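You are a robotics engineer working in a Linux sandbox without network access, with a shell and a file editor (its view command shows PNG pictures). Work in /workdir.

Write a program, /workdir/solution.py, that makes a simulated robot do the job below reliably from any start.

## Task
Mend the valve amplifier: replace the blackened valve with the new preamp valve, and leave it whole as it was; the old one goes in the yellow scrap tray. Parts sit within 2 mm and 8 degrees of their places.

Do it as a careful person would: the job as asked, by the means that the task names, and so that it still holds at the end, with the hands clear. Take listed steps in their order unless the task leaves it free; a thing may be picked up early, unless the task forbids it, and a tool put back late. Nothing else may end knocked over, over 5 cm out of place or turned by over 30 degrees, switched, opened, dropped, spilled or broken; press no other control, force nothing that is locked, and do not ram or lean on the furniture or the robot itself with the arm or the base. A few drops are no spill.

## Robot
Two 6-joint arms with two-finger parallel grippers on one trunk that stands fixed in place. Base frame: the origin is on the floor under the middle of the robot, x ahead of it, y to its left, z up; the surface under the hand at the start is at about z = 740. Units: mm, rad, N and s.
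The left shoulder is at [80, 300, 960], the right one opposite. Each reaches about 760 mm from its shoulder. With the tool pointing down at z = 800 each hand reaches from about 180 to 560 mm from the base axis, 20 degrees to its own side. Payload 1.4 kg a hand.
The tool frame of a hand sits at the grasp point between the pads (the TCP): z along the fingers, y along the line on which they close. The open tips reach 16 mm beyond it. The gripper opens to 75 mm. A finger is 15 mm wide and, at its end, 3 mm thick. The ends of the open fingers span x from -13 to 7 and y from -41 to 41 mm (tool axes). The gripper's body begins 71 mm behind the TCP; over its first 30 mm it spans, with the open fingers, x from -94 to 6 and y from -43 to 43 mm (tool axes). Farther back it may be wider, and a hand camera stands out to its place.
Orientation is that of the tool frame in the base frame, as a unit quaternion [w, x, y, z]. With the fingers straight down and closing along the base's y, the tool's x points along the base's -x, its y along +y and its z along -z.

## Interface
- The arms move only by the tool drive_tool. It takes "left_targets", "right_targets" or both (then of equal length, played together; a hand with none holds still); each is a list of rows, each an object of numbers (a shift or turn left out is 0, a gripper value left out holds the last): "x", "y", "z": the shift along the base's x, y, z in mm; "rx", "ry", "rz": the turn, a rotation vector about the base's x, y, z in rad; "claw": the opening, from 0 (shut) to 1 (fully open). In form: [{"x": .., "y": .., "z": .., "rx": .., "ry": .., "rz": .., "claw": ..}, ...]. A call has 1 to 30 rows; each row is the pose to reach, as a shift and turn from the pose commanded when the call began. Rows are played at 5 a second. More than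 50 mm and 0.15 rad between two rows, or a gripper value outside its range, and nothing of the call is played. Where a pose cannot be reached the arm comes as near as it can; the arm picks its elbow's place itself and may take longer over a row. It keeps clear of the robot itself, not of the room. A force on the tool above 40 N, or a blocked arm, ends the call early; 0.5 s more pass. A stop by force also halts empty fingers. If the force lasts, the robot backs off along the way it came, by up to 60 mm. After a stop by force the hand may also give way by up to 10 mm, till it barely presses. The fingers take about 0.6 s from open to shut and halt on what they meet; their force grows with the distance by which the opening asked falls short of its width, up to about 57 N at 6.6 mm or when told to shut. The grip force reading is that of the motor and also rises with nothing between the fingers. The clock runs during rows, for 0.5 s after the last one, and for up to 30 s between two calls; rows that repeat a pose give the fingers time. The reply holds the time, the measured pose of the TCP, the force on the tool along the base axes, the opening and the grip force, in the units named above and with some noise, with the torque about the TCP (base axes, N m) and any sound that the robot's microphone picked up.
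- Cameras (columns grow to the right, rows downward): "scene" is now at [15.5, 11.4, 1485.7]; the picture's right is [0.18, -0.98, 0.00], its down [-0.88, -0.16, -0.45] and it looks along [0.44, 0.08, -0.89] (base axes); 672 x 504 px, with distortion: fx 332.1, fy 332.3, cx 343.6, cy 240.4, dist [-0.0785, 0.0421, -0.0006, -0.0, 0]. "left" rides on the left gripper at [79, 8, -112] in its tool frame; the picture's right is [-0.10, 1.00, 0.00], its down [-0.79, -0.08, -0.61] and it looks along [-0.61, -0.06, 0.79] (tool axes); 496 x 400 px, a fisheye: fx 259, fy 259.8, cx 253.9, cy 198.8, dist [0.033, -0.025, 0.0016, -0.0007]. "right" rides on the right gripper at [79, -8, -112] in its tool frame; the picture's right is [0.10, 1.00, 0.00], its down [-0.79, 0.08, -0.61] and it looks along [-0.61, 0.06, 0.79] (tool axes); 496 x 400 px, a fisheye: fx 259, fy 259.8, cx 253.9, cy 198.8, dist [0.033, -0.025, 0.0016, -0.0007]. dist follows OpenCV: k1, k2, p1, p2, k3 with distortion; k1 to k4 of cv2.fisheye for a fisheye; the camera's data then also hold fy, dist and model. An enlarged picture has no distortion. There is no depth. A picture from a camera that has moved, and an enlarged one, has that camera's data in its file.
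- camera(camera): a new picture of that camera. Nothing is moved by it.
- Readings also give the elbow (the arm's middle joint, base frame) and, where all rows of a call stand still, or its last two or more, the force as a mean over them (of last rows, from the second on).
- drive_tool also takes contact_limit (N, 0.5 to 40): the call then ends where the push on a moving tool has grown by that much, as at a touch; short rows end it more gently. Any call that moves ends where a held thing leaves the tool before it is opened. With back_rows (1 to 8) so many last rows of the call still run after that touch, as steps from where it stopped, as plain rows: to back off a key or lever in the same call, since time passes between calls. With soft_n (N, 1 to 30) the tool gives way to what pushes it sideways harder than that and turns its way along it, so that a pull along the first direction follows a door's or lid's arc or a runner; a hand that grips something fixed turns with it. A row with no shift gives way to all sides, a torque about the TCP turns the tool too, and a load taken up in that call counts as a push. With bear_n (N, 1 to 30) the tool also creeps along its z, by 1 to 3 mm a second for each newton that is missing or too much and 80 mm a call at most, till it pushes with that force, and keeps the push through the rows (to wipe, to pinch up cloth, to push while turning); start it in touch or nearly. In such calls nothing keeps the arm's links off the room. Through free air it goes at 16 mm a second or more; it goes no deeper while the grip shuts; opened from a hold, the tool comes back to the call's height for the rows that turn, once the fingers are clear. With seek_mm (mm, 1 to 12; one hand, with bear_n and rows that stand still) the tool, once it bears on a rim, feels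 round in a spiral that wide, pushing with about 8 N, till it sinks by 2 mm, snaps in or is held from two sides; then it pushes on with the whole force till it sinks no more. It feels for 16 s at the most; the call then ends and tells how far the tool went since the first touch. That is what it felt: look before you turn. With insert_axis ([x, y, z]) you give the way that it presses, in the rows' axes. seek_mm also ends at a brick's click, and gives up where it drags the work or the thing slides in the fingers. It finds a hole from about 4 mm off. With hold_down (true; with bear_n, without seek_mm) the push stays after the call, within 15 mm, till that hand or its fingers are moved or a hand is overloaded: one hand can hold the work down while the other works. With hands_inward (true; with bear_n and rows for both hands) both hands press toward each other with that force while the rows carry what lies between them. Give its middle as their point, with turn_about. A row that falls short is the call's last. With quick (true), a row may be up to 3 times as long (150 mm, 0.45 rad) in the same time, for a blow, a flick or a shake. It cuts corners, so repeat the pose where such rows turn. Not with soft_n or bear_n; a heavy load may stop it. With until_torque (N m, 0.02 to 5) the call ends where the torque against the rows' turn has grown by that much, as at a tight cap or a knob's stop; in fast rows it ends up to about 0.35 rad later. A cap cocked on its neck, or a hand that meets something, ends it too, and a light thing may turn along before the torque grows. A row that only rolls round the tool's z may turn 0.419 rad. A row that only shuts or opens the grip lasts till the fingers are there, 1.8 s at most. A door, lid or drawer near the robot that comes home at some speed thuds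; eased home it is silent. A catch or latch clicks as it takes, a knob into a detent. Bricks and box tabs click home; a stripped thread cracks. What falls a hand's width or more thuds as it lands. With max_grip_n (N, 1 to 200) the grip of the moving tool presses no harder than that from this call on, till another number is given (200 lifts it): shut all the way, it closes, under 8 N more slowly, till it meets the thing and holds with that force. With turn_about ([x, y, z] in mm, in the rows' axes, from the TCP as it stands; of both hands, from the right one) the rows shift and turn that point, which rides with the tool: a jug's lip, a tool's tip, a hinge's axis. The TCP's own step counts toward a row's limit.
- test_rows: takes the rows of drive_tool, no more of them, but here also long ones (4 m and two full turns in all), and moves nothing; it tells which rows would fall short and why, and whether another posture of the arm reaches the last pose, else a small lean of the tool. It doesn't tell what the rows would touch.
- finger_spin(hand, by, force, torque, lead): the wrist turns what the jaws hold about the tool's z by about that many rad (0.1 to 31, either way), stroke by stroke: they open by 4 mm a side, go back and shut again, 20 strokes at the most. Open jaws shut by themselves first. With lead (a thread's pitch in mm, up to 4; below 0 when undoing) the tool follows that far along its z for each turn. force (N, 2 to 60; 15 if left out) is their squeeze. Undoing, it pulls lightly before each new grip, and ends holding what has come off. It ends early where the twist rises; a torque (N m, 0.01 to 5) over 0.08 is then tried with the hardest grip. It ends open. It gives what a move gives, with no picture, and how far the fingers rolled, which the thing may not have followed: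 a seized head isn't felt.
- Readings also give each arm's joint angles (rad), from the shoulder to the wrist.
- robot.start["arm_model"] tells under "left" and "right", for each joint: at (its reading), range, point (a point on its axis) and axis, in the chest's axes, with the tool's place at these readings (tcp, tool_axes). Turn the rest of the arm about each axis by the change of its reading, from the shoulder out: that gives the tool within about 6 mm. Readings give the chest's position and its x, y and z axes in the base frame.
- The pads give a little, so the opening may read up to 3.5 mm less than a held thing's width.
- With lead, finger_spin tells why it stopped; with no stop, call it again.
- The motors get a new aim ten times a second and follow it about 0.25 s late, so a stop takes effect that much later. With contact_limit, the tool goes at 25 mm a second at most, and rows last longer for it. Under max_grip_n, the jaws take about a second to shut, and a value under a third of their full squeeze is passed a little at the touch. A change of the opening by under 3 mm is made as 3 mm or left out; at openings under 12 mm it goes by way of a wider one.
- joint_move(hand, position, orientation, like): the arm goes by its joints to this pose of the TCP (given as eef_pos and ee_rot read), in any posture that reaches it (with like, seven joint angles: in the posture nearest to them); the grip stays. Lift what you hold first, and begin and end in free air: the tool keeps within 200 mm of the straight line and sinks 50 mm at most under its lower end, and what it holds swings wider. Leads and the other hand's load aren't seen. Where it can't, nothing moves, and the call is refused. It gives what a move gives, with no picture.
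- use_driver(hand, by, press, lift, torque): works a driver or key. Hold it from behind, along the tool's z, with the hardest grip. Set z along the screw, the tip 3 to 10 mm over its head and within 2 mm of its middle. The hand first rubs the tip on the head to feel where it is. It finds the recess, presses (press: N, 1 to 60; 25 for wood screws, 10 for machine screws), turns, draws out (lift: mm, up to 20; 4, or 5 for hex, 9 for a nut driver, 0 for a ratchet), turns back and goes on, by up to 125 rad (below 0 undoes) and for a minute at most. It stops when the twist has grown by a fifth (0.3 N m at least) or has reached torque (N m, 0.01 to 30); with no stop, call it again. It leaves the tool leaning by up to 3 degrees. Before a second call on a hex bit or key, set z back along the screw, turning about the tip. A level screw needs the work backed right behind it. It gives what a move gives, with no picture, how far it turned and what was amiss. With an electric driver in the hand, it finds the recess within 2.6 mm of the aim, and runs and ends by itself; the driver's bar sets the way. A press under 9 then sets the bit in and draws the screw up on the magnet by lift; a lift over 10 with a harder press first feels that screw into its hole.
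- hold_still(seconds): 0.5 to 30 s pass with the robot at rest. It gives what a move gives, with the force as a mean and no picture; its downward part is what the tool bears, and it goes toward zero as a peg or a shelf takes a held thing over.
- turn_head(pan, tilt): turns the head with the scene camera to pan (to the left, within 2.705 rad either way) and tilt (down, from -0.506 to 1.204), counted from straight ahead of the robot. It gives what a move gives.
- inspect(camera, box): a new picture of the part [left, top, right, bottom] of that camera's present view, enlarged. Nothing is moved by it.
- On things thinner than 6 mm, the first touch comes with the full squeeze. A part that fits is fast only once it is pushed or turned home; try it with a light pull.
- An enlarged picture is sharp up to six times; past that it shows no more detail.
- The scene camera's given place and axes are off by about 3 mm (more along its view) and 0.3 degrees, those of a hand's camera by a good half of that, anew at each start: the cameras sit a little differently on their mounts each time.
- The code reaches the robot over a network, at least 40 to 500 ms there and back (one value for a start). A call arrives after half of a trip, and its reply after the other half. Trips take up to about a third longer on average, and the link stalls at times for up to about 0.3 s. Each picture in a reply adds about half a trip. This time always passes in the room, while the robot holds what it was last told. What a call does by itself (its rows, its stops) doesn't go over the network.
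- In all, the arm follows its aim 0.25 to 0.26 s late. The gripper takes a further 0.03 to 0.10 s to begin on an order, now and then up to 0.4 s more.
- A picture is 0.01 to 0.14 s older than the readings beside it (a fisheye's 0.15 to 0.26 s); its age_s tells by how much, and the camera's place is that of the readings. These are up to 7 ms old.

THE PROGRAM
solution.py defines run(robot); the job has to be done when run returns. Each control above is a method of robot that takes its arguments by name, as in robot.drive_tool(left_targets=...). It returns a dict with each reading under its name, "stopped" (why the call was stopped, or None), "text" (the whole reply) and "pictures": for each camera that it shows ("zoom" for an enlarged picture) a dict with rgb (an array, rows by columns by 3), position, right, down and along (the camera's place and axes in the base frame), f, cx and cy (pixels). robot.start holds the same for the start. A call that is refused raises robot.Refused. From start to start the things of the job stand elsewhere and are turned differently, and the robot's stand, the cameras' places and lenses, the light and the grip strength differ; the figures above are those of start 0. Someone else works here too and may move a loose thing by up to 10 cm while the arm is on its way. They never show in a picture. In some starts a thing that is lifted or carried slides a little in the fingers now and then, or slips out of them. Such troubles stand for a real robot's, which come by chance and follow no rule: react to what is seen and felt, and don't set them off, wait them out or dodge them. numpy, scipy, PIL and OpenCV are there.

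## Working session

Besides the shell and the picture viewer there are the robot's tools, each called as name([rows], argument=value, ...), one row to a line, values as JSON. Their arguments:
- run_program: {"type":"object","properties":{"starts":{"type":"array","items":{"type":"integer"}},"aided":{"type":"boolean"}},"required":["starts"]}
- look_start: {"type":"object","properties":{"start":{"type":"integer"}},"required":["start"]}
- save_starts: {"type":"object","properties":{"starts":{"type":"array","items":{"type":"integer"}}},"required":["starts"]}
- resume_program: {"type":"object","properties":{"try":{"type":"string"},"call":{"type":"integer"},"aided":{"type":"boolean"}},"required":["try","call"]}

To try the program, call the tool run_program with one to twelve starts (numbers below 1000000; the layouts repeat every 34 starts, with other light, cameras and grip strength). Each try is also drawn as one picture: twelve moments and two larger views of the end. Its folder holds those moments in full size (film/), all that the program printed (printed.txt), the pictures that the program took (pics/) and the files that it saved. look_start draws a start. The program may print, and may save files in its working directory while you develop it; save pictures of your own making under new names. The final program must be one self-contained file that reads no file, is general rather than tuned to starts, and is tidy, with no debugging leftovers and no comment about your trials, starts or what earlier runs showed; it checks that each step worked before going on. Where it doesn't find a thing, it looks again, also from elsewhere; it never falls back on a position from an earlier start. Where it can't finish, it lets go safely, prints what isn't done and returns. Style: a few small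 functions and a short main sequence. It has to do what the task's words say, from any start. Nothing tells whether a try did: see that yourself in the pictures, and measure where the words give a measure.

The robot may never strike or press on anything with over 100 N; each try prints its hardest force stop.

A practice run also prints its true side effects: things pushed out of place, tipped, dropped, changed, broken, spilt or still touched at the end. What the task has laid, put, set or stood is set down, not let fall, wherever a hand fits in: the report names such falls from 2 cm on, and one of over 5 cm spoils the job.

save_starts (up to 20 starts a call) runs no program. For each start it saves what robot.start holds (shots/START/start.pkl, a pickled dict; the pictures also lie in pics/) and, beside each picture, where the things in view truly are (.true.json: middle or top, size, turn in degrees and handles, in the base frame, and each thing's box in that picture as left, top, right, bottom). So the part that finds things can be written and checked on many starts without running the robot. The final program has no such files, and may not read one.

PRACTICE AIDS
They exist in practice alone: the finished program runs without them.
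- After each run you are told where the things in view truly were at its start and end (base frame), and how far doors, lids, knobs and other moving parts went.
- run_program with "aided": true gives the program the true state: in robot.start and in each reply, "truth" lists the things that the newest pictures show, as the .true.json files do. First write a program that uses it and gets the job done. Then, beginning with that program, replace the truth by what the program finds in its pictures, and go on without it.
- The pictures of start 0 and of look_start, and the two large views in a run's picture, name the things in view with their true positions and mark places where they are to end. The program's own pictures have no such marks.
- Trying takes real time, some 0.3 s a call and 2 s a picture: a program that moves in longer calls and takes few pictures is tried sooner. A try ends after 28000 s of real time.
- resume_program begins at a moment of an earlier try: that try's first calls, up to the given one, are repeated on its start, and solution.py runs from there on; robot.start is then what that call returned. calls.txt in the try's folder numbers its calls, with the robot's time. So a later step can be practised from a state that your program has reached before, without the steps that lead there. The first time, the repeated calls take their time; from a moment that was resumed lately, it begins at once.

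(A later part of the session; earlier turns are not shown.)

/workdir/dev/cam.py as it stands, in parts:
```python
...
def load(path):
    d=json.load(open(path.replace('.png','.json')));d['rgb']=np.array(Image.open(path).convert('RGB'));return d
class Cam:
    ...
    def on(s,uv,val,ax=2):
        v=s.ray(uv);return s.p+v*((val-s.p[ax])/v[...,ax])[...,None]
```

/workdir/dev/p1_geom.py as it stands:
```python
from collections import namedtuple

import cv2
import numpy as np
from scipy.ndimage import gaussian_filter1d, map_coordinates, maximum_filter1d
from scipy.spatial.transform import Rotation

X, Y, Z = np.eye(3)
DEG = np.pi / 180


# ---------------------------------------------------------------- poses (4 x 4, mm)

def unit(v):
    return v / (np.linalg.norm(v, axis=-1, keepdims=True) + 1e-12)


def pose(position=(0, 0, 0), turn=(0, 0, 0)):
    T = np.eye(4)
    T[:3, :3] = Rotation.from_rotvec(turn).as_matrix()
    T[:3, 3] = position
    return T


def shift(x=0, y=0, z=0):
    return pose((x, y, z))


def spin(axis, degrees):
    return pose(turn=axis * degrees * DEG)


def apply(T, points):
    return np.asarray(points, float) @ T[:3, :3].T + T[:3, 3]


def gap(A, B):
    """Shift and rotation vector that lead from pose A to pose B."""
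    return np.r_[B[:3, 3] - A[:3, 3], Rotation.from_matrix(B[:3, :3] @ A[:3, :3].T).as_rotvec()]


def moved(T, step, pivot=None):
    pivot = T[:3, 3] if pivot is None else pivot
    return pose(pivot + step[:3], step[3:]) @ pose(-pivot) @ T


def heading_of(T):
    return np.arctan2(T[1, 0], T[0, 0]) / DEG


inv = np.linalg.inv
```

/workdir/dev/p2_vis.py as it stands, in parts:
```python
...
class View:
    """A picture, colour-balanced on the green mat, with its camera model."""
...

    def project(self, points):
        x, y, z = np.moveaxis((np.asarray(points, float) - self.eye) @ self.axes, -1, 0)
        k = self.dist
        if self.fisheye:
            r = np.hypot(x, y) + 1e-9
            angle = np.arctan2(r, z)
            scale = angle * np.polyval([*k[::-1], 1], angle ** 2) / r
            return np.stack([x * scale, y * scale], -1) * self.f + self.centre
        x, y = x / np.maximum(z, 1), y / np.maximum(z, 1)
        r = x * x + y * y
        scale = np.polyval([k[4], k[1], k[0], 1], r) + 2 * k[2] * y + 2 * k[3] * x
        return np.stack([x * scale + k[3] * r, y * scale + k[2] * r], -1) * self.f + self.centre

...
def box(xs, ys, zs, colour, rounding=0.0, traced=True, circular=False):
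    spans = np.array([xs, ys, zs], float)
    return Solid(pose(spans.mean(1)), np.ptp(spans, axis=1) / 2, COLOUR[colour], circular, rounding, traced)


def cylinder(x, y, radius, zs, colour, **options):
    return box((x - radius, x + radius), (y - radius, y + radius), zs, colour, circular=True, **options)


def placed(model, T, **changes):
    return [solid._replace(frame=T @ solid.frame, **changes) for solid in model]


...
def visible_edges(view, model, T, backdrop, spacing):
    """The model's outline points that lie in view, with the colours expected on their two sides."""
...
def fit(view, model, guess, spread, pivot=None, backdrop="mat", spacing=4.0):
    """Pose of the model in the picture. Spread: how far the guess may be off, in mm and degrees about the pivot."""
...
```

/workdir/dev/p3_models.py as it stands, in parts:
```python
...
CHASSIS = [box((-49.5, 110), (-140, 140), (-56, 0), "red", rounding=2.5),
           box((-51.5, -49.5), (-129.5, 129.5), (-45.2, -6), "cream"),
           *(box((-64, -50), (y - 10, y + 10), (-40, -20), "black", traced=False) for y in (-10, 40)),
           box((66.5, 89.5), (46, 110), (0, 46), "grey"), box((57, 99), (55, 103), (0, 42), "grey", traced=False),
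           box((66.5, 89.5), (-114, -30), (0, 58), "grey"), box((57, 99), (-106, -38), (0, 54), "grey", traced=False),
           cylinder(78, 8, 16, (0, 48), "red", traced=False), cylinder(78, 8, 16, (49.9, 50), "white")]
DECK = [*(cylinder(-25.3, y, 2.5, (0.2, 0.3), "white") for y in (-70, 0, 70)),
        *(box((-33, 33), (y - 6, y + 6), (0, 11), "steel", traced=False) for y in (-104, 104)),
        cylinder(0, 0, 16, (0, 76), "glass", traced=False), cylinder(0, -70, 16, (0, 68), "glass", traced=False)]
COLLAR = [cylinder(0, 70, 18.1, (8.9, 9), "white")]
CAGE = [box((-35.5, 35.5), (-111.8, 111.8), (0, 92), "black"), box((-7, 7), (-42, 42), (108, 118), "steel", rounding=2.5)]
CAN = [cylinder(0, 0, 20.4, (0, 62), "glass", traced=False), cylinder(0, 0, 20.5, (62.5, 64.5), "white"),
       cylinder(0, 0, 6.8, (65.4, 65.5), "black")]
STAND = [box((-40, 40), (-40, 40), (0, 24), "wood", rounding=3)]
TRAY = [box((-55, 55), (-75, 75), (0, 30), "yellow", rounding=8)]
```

View /workdir/pics/a.png

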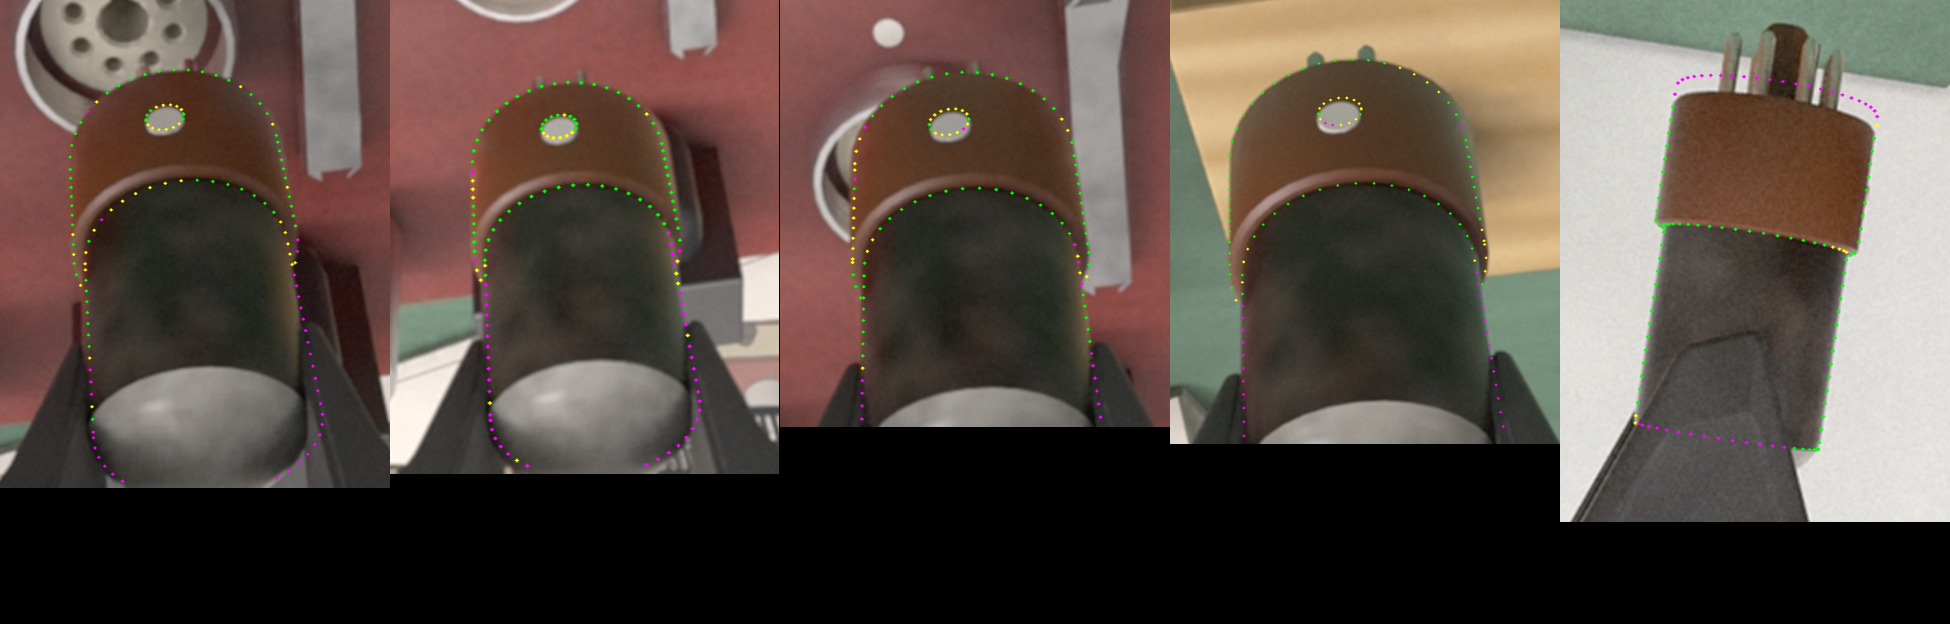

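```bash
cd /workdir; cat >> dev/p2_vis.py <<'E'


def likeness(view, colour):
    """Picture of how nearly each pixel has this colour, whatever the shade."""
    def features(rgb):
        r, g, b = np.moveaxis(np.log(rgb + 12), -1, 0)
        return np.stack([(r - g) / 0.13, (g - b) / 0.15, (r + g + b) / 1.6], -1)

    seen = features(cv2.GaussianBlur(view.rgb, (0, 0), 0.7))
    odds = lambda c: 1 / (1 + ((seen - features(c)) ** 2).sum(-1)) ** 2
    return odds(colour) / sum(odds(c) for c in COLOUR.values())


def find(view, model, middle, reach, turns=(0,), spread=(5, 5, 2, 0, 0, 5), spacing=4.0):
    """The best fit of the model anywhere within reach (x, y) of the middle pose, at any of these turns."""
    grid = np.mgrid[-reach[0]:reach[0] + 1:5, -reach[1]:reach[1] + 1:5, 0:1].reshape(3, -1).T
    maps, candidates = {}, []
    for turn in turns:
        T = spin(Z, turn) @ pose(-middle[:3, 3]) @ middle
        T[:3, 3] = middle[:3, 3]
        edges = visible_edges(view, model, T, "mat", 2 * spacing)
        score = np.zeros(len(grid))
        for point, pixel, normal, inner, outer in zip(*edges):
            at, sides = view.project(point + grid), []
            width = max(1.5, 3 * view.f[0] / np.linalg.norm(point - view.eye))
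            for colour, side in ((inner, -width), (outer, width)):
                if tuple(colour) not in maps:
                    maps[tuple(colour)] = likeness(view, colour)
                sides.append(map_coordinates(maps[tuple(colour)], (at + side * normal).T[::-1], order=0))
            score += np.sqrt(sides[0] * sides[1]) / len(edges.points)
        candidates.append((score.max(), pose(grid[score.argmax()]) @ T))
    candidates.sort(key=lambda candidate: -candidate[0])
    return max((fit(view, model, T, spread, spacing=spacing) for _, T in candidates[:3]), key=lambda f: f.count)
E
cat > dev/t.py <<'E'
for f in('p1_geom','p2_vis','p3_models','tools'):exec(open(f'/workdir/dev/{f}.py').read())
import time
for s in range(20):
    st=pickle.load(open(f'/workdir/shots/{s}/start.pkl','rb'))
    T={t['name']:t for t in json.load(open(f'/workdir/shots/{s}/pics/000_scene.true.json'))['things'] if 'centre' in t}
    v=View(st['pictures']['scene']);t=time.time();o=''
    for name,m,mid,reach,turns in(('valve cage',CHASSIS+CAGE,shift(430,30,802),(150,220),range(-24,25,6)),('valve stand',STAND,shift(450,280,740),(200,220),range(-45,45,10)),('yellow scrap tray',TRAY,shift(470,-230,740),(200,220),range(-90,90,10))):
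        r=find(v,m,mid,reach,turns);o+=f" | {r.pose[:2,3]-T[name]['centre'][:2]} z{r.pose[2,3]:.0f} {heading_of(r.pose)-T[name]['yaw']-90:.1f} {r.share:.2f} {r.count}"
    print(s,v.eye,o,round(time.time()-t,1))
    if 'leaflet' in T:
        l=T['leaflet'];Lf=shift(*l['centre'])@spin(Z,l['yaw']+90);print('      tray in leaflet frame',apply(inv(Lf),T['yellow scrap tray']['centre'])[:2]) if s in(1,4,6,13,17,18) else 0
v=Cam=None
from cam import Cam
c=Cam(load('004_start0/pics/000_scene.png'))
print('plate',c.on([[140,291],[595,377],[97,408]],740),'leaflet foot',c.on([[305,171],[461,160]],740),'top',c.on([[304,48],[476,39]],1005),'table',c.on([[53,267],[128,283]],740))
E
cd dev; python3 t.py
```

```text
0 [  15.5   11.4 1485.7]  | [4.51 1.23] z802 0.1 0.89 461 | [5.15 2.53] z740 0.7 0.90 72 | [6.97 0.55] z741 -0.2 0.91 107 3.0
1 [  21.9   14.9 1492.6]  | [-0.52 -0.61] z806 -0.1 0.88 454 | [2.11 1.46] z740 1.0 0.91 73 | [ 1.89 -2.17] z742 0.3 1.00 118 2.8
      tray in leaflet frame [-169.66 -241.39]
2 [  31.1   -7.  1502.7]  | [-1.24  0.91] z800 0.2 0.86 488 | [-3.31 -0.21] z740 1.7 0.82 66 | [0.51 0.98] z739 0.8 0.90 106 2.9
3 [  20.3   -0.2 1489.2]  | [-1.38 -1.72] z803 -0.1 0.91 497 | [-0.05 -0.65] z740 -0.2 0.96 77 | [ 0.3  -3.07] z741 -0.1 0.98 116 2.9
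4 [  28.3    2.4 1498.5]  | [-1.46 -1.42] z801 -0.5 0.86 469 | [-1.13 -1.47] z740 0.7 0.88 70 | [-3.04 -1.97] z741 -0.4 1.00 118 3.0
      tray in leaflet frame [-252.41 -107.12]
5 [  21.1    6.5 1490.3]  | [-6.06 -1.49] z805 -0.1 0.86 438 | [-5.61 -0.81] z741 -0.3 0.96 77 | [-3.44 -3.49] z742 -0.4 1.00 118 2.9
6 [   9.3    8.6 1480.2]  | [0.68 1.18] z805 0.4 0.91 490 | [0.6  2.43] z741 0.3 0.94 75 | [ 5.67 -1.09] z742 0.6 0.99 117 2.9
      tray in leaflet frame [-181.76 -201.25]
7 [  22.4    3.8 1491.5]  | [-0.24  3.72] z807 0.2 0.86 435 | [0.7  6.84] z741 1.4 0.97 78 | [5.36 3.06] z742 1.1 1.00 118 3.0
8 [  20.4   -0.5 1489.3]  | [2.76 2.77] z803 -0.1 0.89 478 | [4.65 3.86] z741 0.1 0.95 76 | [4.72 2.1 ] z741 -0.1 0.98 116 3.0
9 [  20.   -24.6 1493.6]  | [-0.29  1.08] z798 -0.0 0.82 489 | [-1.45  0.18] z740 0.3 0.94 75 | [-0.64  1.75] z739 -0.8 0.97 115 3.1
10 [  22.2   -2.1 1491.2]  | [ 3.16 -2.97] z805 -0.3 0.80 425 | [ 4.01 -1.87] z741 -0.5 0.85 68 | [ 4.34 -3.54] z743 0.3 1.00 118 3.0
11 [  25.    -1.  1494.4]  | [ 1.34 -3.08] z801 0.1 0.76 413 | [ 0.07 -4.12] z741 1.5 0.91 73 | [ 2.09 -4.34] z741 0.3 1.00 118 2.9
12 [   9.8   -2.7 1480.2]  | [5.13 1.28] z802 0.1 0.91 487 | [4.55 2.46] z741 1.0 0.95 76 | [8.54 0.27] z741 0.8 0.95 112 2.9
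13 [  25.4   -1.7 1494.8]  | [-3.8   2.34] z803 -0.2 0.86 443 | [-3.64  3.07] z741 0.4 0.90 72 | [-3.51  2.06] z741 -0.2 1.00 118 2.8
      tray in leaflet frame [-236.73 -139.  ]
14 [  23.4   -2.4 1492.4]  | [3.56 1.66] z801 -0.2 0.90 480 | [2.99 1.67] z741 0.7 0.82 66 | [3.12 1.52] z741 -0.6 0.95 112 2.8
15 [  16.9    9.7 1486.7]  | [ 5.12 -3.31] z802 0.0 0.88 451 | [ 5.84 -3.51] z741 -0.8 0.90 72 | [ 6.86 -4.  ] z739 -0.5 1.00 118 2.8
16 [  25.5   -2.  1494.9]  | [ 2.82 -5.06] z806 0.1 0.86 445 | [ 3.56 -3.09] z741 1.8 0.89 71 | [ 6.96 -7.55] z742 -0.3 1.00 118 2.8
17 [  13.2  -14.6 1484.3]  | [0.27 0.92] z806 -0.1 0.75 414 | [2.96 4.02] z741 -0.2 0.90 72 | [ 3.62 -1.  ] z741 -0.4 0.93 110 2.9
      tray in leaflet frame [-157.   -257.93]
18 [  10.2   -2.2 1480.5]  | [-0.05  1.65] z804 0.0 0.88 476 | [1.67 3.43] z741 0.1 0.91 73 | [2.05 1.  ] z741 -0.2 0.97 114 3.0
      tray in leaflet frame [-126.84 -350.38]
19 [  30.5   20.2 1505.3]  | [-5.82  4.75] z808 0.1 0.80 409 | [-3.66  8.74] z740 -1.2 0.94 75 | [0.52 2.23] z741 0.4 1.00 118 3.1
plate [[ 160.44  533.23  740.  ]
 [ 158.35 -511.01  740.  ]
 [ -91.38  509.61  740.  ]] leaflet foot [[ 577.3   226.32  740.  ]
 [ 700.57 -207.59  740.  ]] top [[ 732.13  239.24 1005.  ]
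 [ 847.47 -160.92 1005.  ]] table [[176.15 780.37 740.  ]
 [173.45 571.77 740.  ]]
```

```bash
cd /workdir; cat >> dev/p3_models.py <<'E'
DOT = placed([cylinder(0, 0, 2.5, (15.6, 15.7), "white")], shift(z=11) @ spin(Y, -90))
VALVE = [cylinder(0, 0, 15.5, (0, 20), "brown", rounding=1), *DOT, cylinder(0, 0, 14, (20, 58), "glass", rounding=0, traced=False)]
SOCKET = shift(y=70)
IN_STAND = shift(z=22)
DECK_HEIGHT = 62


def gripper(width):
    """The hand in its own frame, as far as it hides things from its camera."""
    fingers = [box((x, 7), (side * width / 2, side * (width / 2 + thick)), zs, "black", traced=False) for side in (-1, 1)
               for x, thick, zs in ((-13, 4, (-5, 16)), (-30, 8, (-35, -5)), (-70, 12, (-71, -35)))]
    return [*fingers, box((-94, 8), (-50, 50), (-140, -69), "black", traced=False)]


def grip(height, heading, lean):
    """Tool pose that takes an upright thing at this height, the fingers leaning toward the heading."""
    return shift(z=height) @ spin(Z, heading) @ spin(Y, 180 - lean)
E
cat > dev/p4_arm.py <<'E'


# ---------------------------------------------------------------- the arms

class Trouble(Exception):
    """A step did not work."""


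class Arm:
    """One arm. Its readings are off by some mm and degrees; `error` is that offset, as last seen by its camera."""

    def __init__(self, robot, side):
        self.robot, self.side = robot, side
        self.error, self.doubt = np.zeros(6), np.array([7, 7, 7, 3, 3, 3.0])
        self.gain = View(robot.start["pictures"][side]).gain
        self.part = self.held = None
        self.note(robot.start)

    def note(self, reply):
        turn = Rotation.from_quat(np.roll(reply[self.side + "_ee_rot"], -1)).as_rotvec()
        self.read = pose(reply[self.side + "_eef_pos"], turn)
        self.force, self.width = np.array(reply[self.side + "_force"]), reply[self.side + "_grip_width"]
        self.reply = reply

    @property
    def tool(self):
        return moved(self.read, self.error)

    def drive(self, step, count=1, rest=1, opening=None, **options):
        """Shift and turn the commanded pose by this step in so many rows, then stand still for some more."""
        shares = np.minimum(np.arange(1, count + rest + 1) / count, 1)
        rows = [dict(zip(("x", "y", "z", "rx", "ry", "rz"), map(float, share * step))) for share in shares]
        if opening is not None:
            rows = [dict(row, claw=min(1.0, opening / 75)) for row in rows]
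        self.note(self.robot.drive_tool(**{self.side + "_targets": rows}, **options))

    def move(self, target, pace=25, opening=None):
        """Straight to the target, by about `pace` mm a row."""
        step = gap(self.read, moved(target, -self.error))
        count = max(1, np.linalg.norm(step[:3]) / pace, np.linalg.norm(step[3:]) / 0.09)
        self.drive(step, int(min(28, np.ceil(count))), opening=opening)

    def settle(self, target, within=0.8, pace=10):
        """Move, then work off what friction and sag leave of the way."""
        for _ in range(7):
            miss = gap(self.tool, target)
            if np.linalg.norm(miss[:3]) < within and np.linalg.norm(miss[3:]) < within * DEG:
                break
            self.move(target, pace)

    def travel(self, target, height, opening=None):
        """Up to a safe height, across, and down to the target."""
        over = lambda T: shift(z=max(0, height - T[2, 3])) @ T
        if self.tool[2, 3] < height - 10:
            self.move(over(self.tool), 15)
        self.move(over(target), opening=opening)
        if target[2, 3] < height - 1:
            self.settle(over(target), 5)
            self.move(target, 15)

    def set_opening(self, opening, **options):
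        self.drive(np.zeros(6), 3, opening=opening, **options)

    def look(self, at=None, size=0):
        """A picture of the hand camera, placed by the known error; enlarged about a point if one is given."""
        if at is None:
            view = self.wide = View(self.robot.camera(camera=self.side)["pictures"][self.side], self.gain)
        else:
            view = enlarged(self.robot, self.side, self.wide, at, size)
        view.shift_by(self.tool @ inv(self.read))
        return view

    def anchor(self, view, model, known):
        """Learn the error from a thing whose true pose is known."""
        hand = placed(gripper(self.width), self.tool)
        if self.part:
            hand += placed(self.part.model, self.tool @ self.held, traced=False)
        found = fit(view, model + placed(hand, inv(known)), known, self.doubt, self.tool[:3, 3])
        if found.count < 70 or found.share < 0.5:
            return False
        view.shift_by(known @ inv(found.pose))
        self.error = gap(self.read, known @ inv(found.pose) @ self.tool)
        self.doubt = np.array([3, 3, 3, 1, 1, 1.0])
        return True


def enlarged(robot, camera, wide, at, size):
    """A new, enlarged picture of the region of this size (mm) about a point; `wide` is the camera's whole view."""
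    half = 0.5 * size * wide.f[0] / np.linalg.norm(at - wide.eye) * wide.size / wide.size[0]
    middle = np.clip(wide.project(at), half, wide.size - half)
    reply = robot.inspect(camera=camera, box=[int(v) for v in (*(middle - half), *(middle + half))])
    return View(reply["pictures"]["zoom"], wide.gain)
E
python3 - <<'E'
s=open('/workdir/dev/p2_vis.py').read()
s=s.replace('''    def project(self, points):''','''    def shift_by(self, T):
        self.eye, self.axes = apply(T, self.eye), T[:3, :3] @ self.axes

    def project(self, points):''')
open('/workdir/dev/p2_vis.py','w').write(s)
E
cat > dev/pz_debug.py <<'E'


# ---- development logging
import pickle, sys, time
np.set_printoptions(precision=1, suppress=True, linewidth=200)
STD = ("t:", "left_", "right_", "chest", "head pan", "left joints allow", "right joints allow")
NCALL = [0]
def s6(g): return np.r_[g[:3], g[3:] / DEG]
def p6(T): return np.r_[T[:3, 3], Rotation.from_matrix(T[:3, :3]).as_rotvec() / DEG]
def where():
    f = sys._getframe(2); names = []
    while f and f.f_code.co_name != "run" and len(names) < 6:
        names.append(f.f_code.co_name); f = f.f_back
    return "<".join(n for n in names if n not in ("<genexpr>", "<lambda>"))
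_drive = Arm.drive
def drive(self, step, count=1, rest=1, opening=None, **o):
    before = self.read
    _drive(self, step, count, rest, opening, **o)
    r = self.reply
    extra = [l for l in r["text"].split("\n") if not l.startswith(STD)]
    print(f"#{NCALL[0]} {r['t']} {self.side[0]} {where()} tool", self.tool[:3, 3], "cmd", s6(step), "short", s6(step - gap(before, self.read)), "F", self.force, "w", self.width, r[self.side + "_grip_force"], *extra)
Arm.drive = drive
_fit = fit
NF = [0]
def fit(view, model, guess, spread, pivot=None, backdrop="mat", spacing=4.0):
    r = _fit(view, model, guess, spread, pivot, backdrop, spacing)
    NF[0] += 1
    print(f"   fit{NF[0]} {where()} pose", p6(r.pose), "d", s6(gap(guess, r.pose)), f"share {r.share:.2f} n {r.count}")
    if not hasattr(view, "tag"):
        view.tag = NF[0]
        cv2.imwrite(f"view{view.tag}.png", np.clip(view.rgb[..., ::-1] * 0.75, 0, 255).astype(np.uint8))
    d = {k: v for k, v in view.__dict__.items() if k not in ("rgb",)}
    with open("fits.pkl", "ab") as f:
        pickle.dump((NF[0], where(), d, [tuple(s) for s in model], guess, spread, pivot, backdrop, spacing, tuple(r)), f)
    return r
class Counting:
    def __init__(s, robot): s.r = robot; s.start = robot.start; s.Refused = robot.Refused
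    def __getattr__(s, k):
        f = getattr(s.r, k)
        def g(**kw):
            NCALL[0] += 1
            r = f(**kw)
            if "truth" in r and r.get("pictures"):
                print("      truth", "; ".join(f"{t['name']} {t['centre']} {t['yaw']} {t['tilt']}" for t in r["truth"] if "centre" in t and t["name"] in ("preamp valve", "blackened valve", "shield can", "valve cage", "valve stand")))
            return r
        return g
_run = run
def run(robot): _run(Counting(robot))
E
cat > dev/p5_job.py <<'E'


# ---------------------------------------------------------------- the job

Part = namedtuple("Part", "name model grip width opening squeeze")
CAGE_PART = Part("cage", CAGE, grip(114, -90, 45), 14, 50, 200)
CAN_PART = Part("shield can", CAN, grip(46, -10, 22), 41, 68, 30)
OLD_VALVE = Part("blackened valve", VALVE, grip(42, 42, 45), 28, 52, 30)
NEW_VALVE = Part("new valve", VALVE, grip(41, -10, 22), 28, 56, 35)


class Bench:
    """What is known of the things on the table."""

    def __init__(self, robot):
        self.robot, self.left, self.right = robot, Arm(robot, "left"), Arm(robot, "right")
        self.amp, self.on_amp = None, CAGE

    def scene(self):
        self.wide = View(self.robot.camera(camera="scene")["pictures"]["scene"])
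        return self.wide

    def close_up(self, at, size):
        return enlarged(self.robot, "scene", self.wide, at, size)

    def on_table(self, x, y):
        return self.amp @ shift(x, y, -DECK_HEIGHT)

    def level(self, height):
        return self.amp[2, 3] + height

    def hand_view(self, arm):
        view = arm.look()
        arm.anchor(view, CHASSIS + self.on_amp, self.amp)
        return view


def park(arm, height=950):
    side = 1 if arm.side == "left" else -1
    arm.travel(shift(270, side * 420) @ grip(950, 0, 22), height)


def find_amplifier(bench):
    eye = bench.robot.start["pictures"]["scene"]["position"]
    bench.robot.turn_head(pan=0.05, tilt=float(np.arctan2(eye[2] - 780, 430 - eye[0])))
    found = find(bench.scene(), CHASSIS + CAGE, shift(430, 30, 802), (170, 250), range(-30, 31, 6))
    view = bench.close_up(apply(found.pose, (20, 0, 20)), 380)
    bench.amp = fit(view, CHASSIS + CAGE, found.pose, (3, 3, 3, 0, 0, 1)).pose


def see_part(bench, arm, part, T, spread=(4, 4, 2, 0, 0, 0)):
    view = bench.hand_view(arm)
    hand = placed(gripper(arm.width), inv(T) @ arm.tool)
    return fit(view, part.model + hand, T, spread).pose


def take(bench, arm, part, T, height, fixed=True, spread=None):
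    arm.travel(shift(z=60) @ T @ part.grip, height, part.opening)
    for above in (25, 0):
        if fixed:
            bench.hand_view(arm)
        else:
            T = see_part(bench, arm, part, T, spread)
        arm.settle(shift(z=above) @ T @ part.grip, 1.2 if above == 0 else 3)
    arm.set_opening(0, max_grip_n=part.squeeze)
    if fixed:
        bench.hand_view(arm)
    else:
        T = see_part(bench, arm, part, T, spread)
    arm.part, arm.held = part, inv(arm.tool) @ T


def lift(arm, rise):
    start = arm.tool
    for z in (8, 16, 30, rise):
        arm.move(shift(z=z) @ start, 4 if z <= 30 else 10)


def lower(arm, goal, start, past=8, push=4):
    """Lower the held part onto its goal pose until it bears."""
    target = goal @ inv(arm.held)
    arm.settle(shift(z=start) @ target, 1.5)
    arm.drive(np.r_[0, 0, -2, 0, 0, 0], rest=2)
    free = arm.force[2]
    for _ in range(int((start + past) / 3)):
        step = gap(arm.tool, target)
        step[2] = -3
        arm.drive(step * [.5, .5, 1, .5, .5, .5], 2, rest=2)
        if arm.force[2] - free > push:
            break


def let_go(arm, rise=60):
    arm.set_opening(arm.part.opening)
    arm.part = None
    arm.move(shift(z=rise) @ arm.tool, 10)


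def run(robot):
    bench = Bench(robot)
    left, right = bench.left, bench.right
    park(left), park(right)
    find_amplifier(bench)
    # cage
    left.travel(shift(y=120, z=90) @ bench.amp @ CAGE_PART.grip, bench.level(170))
    bench.hand_view(left)
    take(bench, left, CAGE_PART, bench.amp, bench.level(160))
    lift(left, 92)
    bench.on_amp = DECK + placed(CAN, SOCKET)
    aside = bench.on_table(-135, -170)
    left.move(bench.amp @ shift(-135, -60, 92) @ inv(left.held), 15)
    left.move(shift(z=50) @ aside @ inv(left.held), 15)
    lower(left, aside, 12)
    let_go(left)
    # can
    take(bench, left, CAN_PART, bench.amp @ SOCKET, bench.level(125))
    lift(left, 75)
    bench.on_amp = DECK + placed(VALVE, SOCKET)
    can = bench.on_table(-125, 110)
    left.travel(shift(z=30) @ can @ inv(left.held), bench.level(120))
    lower(left, can, 12)
    let_go(left)
    park(left)
    # old valve
    tray = find(bench.scene(), TRAY, bench.on_table(60, -270), (180, 180), range(-90, 90, 10)).pose
    stand = find(bench.wide, STAND, bench.on_table(50, 260), (180, 180), range(-45, 45, 10)).pose
    take(bench, right, OLD_VALVE, bench.amp @ SOCKET, bench.level(125))
    lift(right, 60)
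    bench.on_amp = DECK + COLLAR
    right.move(shift(z=10) @ bench.amp @ shift(-60, 0, 60) @ inv(right.held))
    right.move(shift(*tray[:3, 3]) @ grip(190, 10, 25))
    right.move(shift(*tray[:3, 3]) @ grip(90, 10, 15))
    right.look()
    T = shift(*tray[:3, 3]) @ spin(Z, 10)
    for x, z in ((-5, 60), (-5, 52), (3, 46), (10, 38), (15, 30), (19, 24)):
        right.move(T @ shift(x) @ grip(z, 0, 15), 4)
    right.look()
    let_go(right, 100)
    park(right)
    # new valve
    left.travel(shift(z=80) @ stand @ IN_STAND @ NEW_VALVE.grip, bench.level(125), 56)
    for above in (30, 0):
        view = bench.hand_view(left)
        stand = fit(view, STAND + placed(VALVE, IN_STAND) + placed(gripper(left.width), inv(stand) @ left.tool), stand, (5, 5, 2, .5, .5, 3)).pose
        left.settle(shift(z=above) @ stand @ IN_STAND @ NEW_VALVE.grip)
    left.set_opening(0, max_grip_n=NEW_VALVE.squeeze)
    view = bench.hand_view(left)
    stand = fit(view, STAND + placed(VALVE, IN_STAND) + placed(gripper(left.width), inv(stand) @ left.tool), stand, (2, 2, 2, .5, .5, 1)).pose
    left.part, left.held = NEW_VALVE, inv(left.tool) @ stand @ IN_STAND
    left.look(apply(left.tool @ left.held, (0, 0, 25)), 90)
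    lift(left, 50)
    left.travel(shift(z=30) @ bench.amp @ SOCKET @ inv(left.held), bench.level(100))
    for _ in range(2):
        bench.hand_view(left)
        left.settle(shift(z=22) @ bench.amp @ SOCKET @ inv(left.held))
    bench.hand_view(left)
    left.look(apply(left.tool @ left.held, (0, 0, 20)), 100)
    print("STATE", repr((bench.amp.tolist(), left.error.tolist(), left.held.tolist(), left.gain.tolist())))
E
cat > build.sh <<'E'
#!/bin/bash
cd /workdir/dev; cat p1_geom.py p2_vis.py p3_models.py p4_arm.py p5_job.py $@ > ../solution.py; python3 -m py_compile ../solution.py && rm -rf ../__pycache__
E
chmod +x build.sh; ./build.sh pz_debug.py
```

```text
(no output)
```

run_program(starts=[0], aided=true)

```text
start 0: the program ran to its end; ended at 237 s after 134 calls; force stops 0; side effects: va preamp is still touched; picture: runs/007_start0/film.png
truly, at the start (base frame, mm): valve cage middle [427.0, 30.0, 861.0], turned -90.0 degrees; preamp valve middle [483.0, 269.0, 784.0], turned -90.0 degrees; power valve middle [427.0, 30.0, 833.0], turned -90.0 degrees; rectifier valve middle [427.0, -40.0, 829.0], turned -90.0 degrees; shield can middle [427.0, 100.0, 835.0], turned -90.0 degrees; yellow scrap tray top [492.0, -245.0, 744.0], turned -86.0 degrees; valve stand middle [483.0, 269.0, 752.0], turned -90.0 degrees; yellow scrap tray middle [492.0, -245.0, 755.0], turned -86.0 degrees; valve amplifier middle [450.0, 30.0, 800.0], turned -90.0 degrees; leaflet middle [729.0, 22.0, 873.0], turned -74.0 degrees
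truly, at the end (base frame, mm): valve cage middle [303.0, -130.0, 799.0], turned -90.0 degrees; preamp valve middle [429.0, 100.0, 843.0], turned -90.0 degrees; power valve middle [427.0, 30.0, 834.0], turned -87.0 degrees; rectifier valve middle [427.0, -40.0, 829.0], turned -90.0 degrees; shield can middle [303.0, 142.0, 773.0], turned -95.0 degrees; blackened valve middle [506.0, -244.0, 760.0], turned -81.0 degrees; yellow scrap tray top [492.0, -245.0, 744.0], turned -86.0 degrees; valve amplifier middle [450.0, 30.0, 800.0], turned -90.0 degrees; valve stand middle [483.0, 270.0, 752.0], turned -90.0 degrees; leaflet middle [729.0, 22.0, 873.0], turned -74.0 degrees; yellow scrap tray middle [492.0, -245.0, 755.0], turned -86.0 degrees
 850.0] -90.0 2; shield can [303.0, 142.0, 773.0] -95.0 0; blackened valve [506.0, -244.0, 760.0] -81.0 93; valve stand [483.0, 270.0, 752.0] -90.0 0
   fit27 anchor<hand_view pose [428.4  22.8 808.1  -2.    0.7   0.1] d [-2.3 -7.   5.5 -2.   0.7  0. ] share 0.87 n 284
#128 231.0 l move<settle tool [436.2 101.4 868.2] cmd [-1.  -5.8 -6.5 -2.   0.6 -0.1] short [-1.2 -1.5  0.4 -0.6  0.6 -0.3] F [-0.7  0.3  1.2] w 27.7 33.4
#129 232.3 l move<settle tool [435.7  99.3 867.9] cmd [-1.2 -1.5  0.4 -0.6  0.6 -0.3] short [-0.7  0.6  0.7  0.1  0.2  0.1] F [-3.   1.5  0.8] w 27.7 33.3
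#130 233.6 l move<settle tool [436.8  98.4 869.2] cmd [-0.7  0.6  0.7  0.1  0.2  0. ] short [-1.8  1.5 -0.6  0.5  0.3  0. ] F [-3.7  1.6 -0.8] w 27.7 33.6
#131 235.0 l move<settle tool [434.8  99.7 869.1] cmd [-1.8  1.5 -0.6  0.5  0.3  0. ] short [ 0.2  0.2 -0.5  0.1 -0.3 -0.1] F [ 1.2 -0.5  1. ] w 27.7 33.1
      truth valve cage [303.0, -130.0, 799.0] -90.0 0; preamp valve [429.0, 100.0, 843.0] -90.0 1; shield can [303.0, 142.0, 773.0] -95.0 0; blackened valve [506.0, -244.0, 760.0] -81.0 93; valve stand [483.0, 270.0, 752.0] -90.0 0
   fit28 anchor<hand_view pose [430.3  29.3 803.2  -0.1   0.1   0.1] d [-0.4 -0.4  0.7 -0.1  0.1 -0. ] share 0.85 n 277
      truth valve cage [303.0, -130.0, 799.0] -90.0 0; preamp valve [429.0, 100.0, 843.0] -90.0 1; shield can [303.0, 142.0, 773.0] -95.0 0; blackened valve [506.0, -244.0, 760.0] -81.0 93; valve stand [483.0, 270.0, 752.0] -90.0 0
   fit29 anchor<hand_view pose [430.8  29.8 802.5  -0.   -0.    0.1] d [ 0.  -0.  -0.1 -0.  -0.   0. ] share 0.84 n 278
      truth valve cage [303.0, -130.0, 799.0] -90.0 0; preamp valve [429.0, 100.0, 843.0] -90.0 1; shield can [303.0, 142.0, 773.0] -95.0 0; blackened valve [506.0, -244.0, 760.0] -81.0 93; valve stand [483.0, 270.0, 752.0] -90.0 0
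STATE ([[0.9999984417459865, -0.0017653627385521315, 0.0, 430.7206899514918], [0.0017653627385521315, 0.9999984417459865, 0.0, 29.75358931178763], [0.0, 0.0, 1.0, 802.5601646970574], [0.0, 0.0, 0.0, 1.0]], [4.112575451481234, 10.383670196464024, -8.264619798446574, 0.04177080794173432, 0.054952381207668974, -0.02631658811650592], [[-0.903772698219149, 0.16022714764323143, -0.39689062865201685, 21.386616436129707], [0.17623577968817442, 0.984340143988963, -0.003928217087797701, -0.7427233338733916], [0.3900459715358948, -0.07349654474804736, -0.9178575041904483, 38.739649653440694], [0.0, 0.0, 0.0, 1.0]], [1.1304347826086956, 1.1111111111111112, 1.0933333333333333])
```

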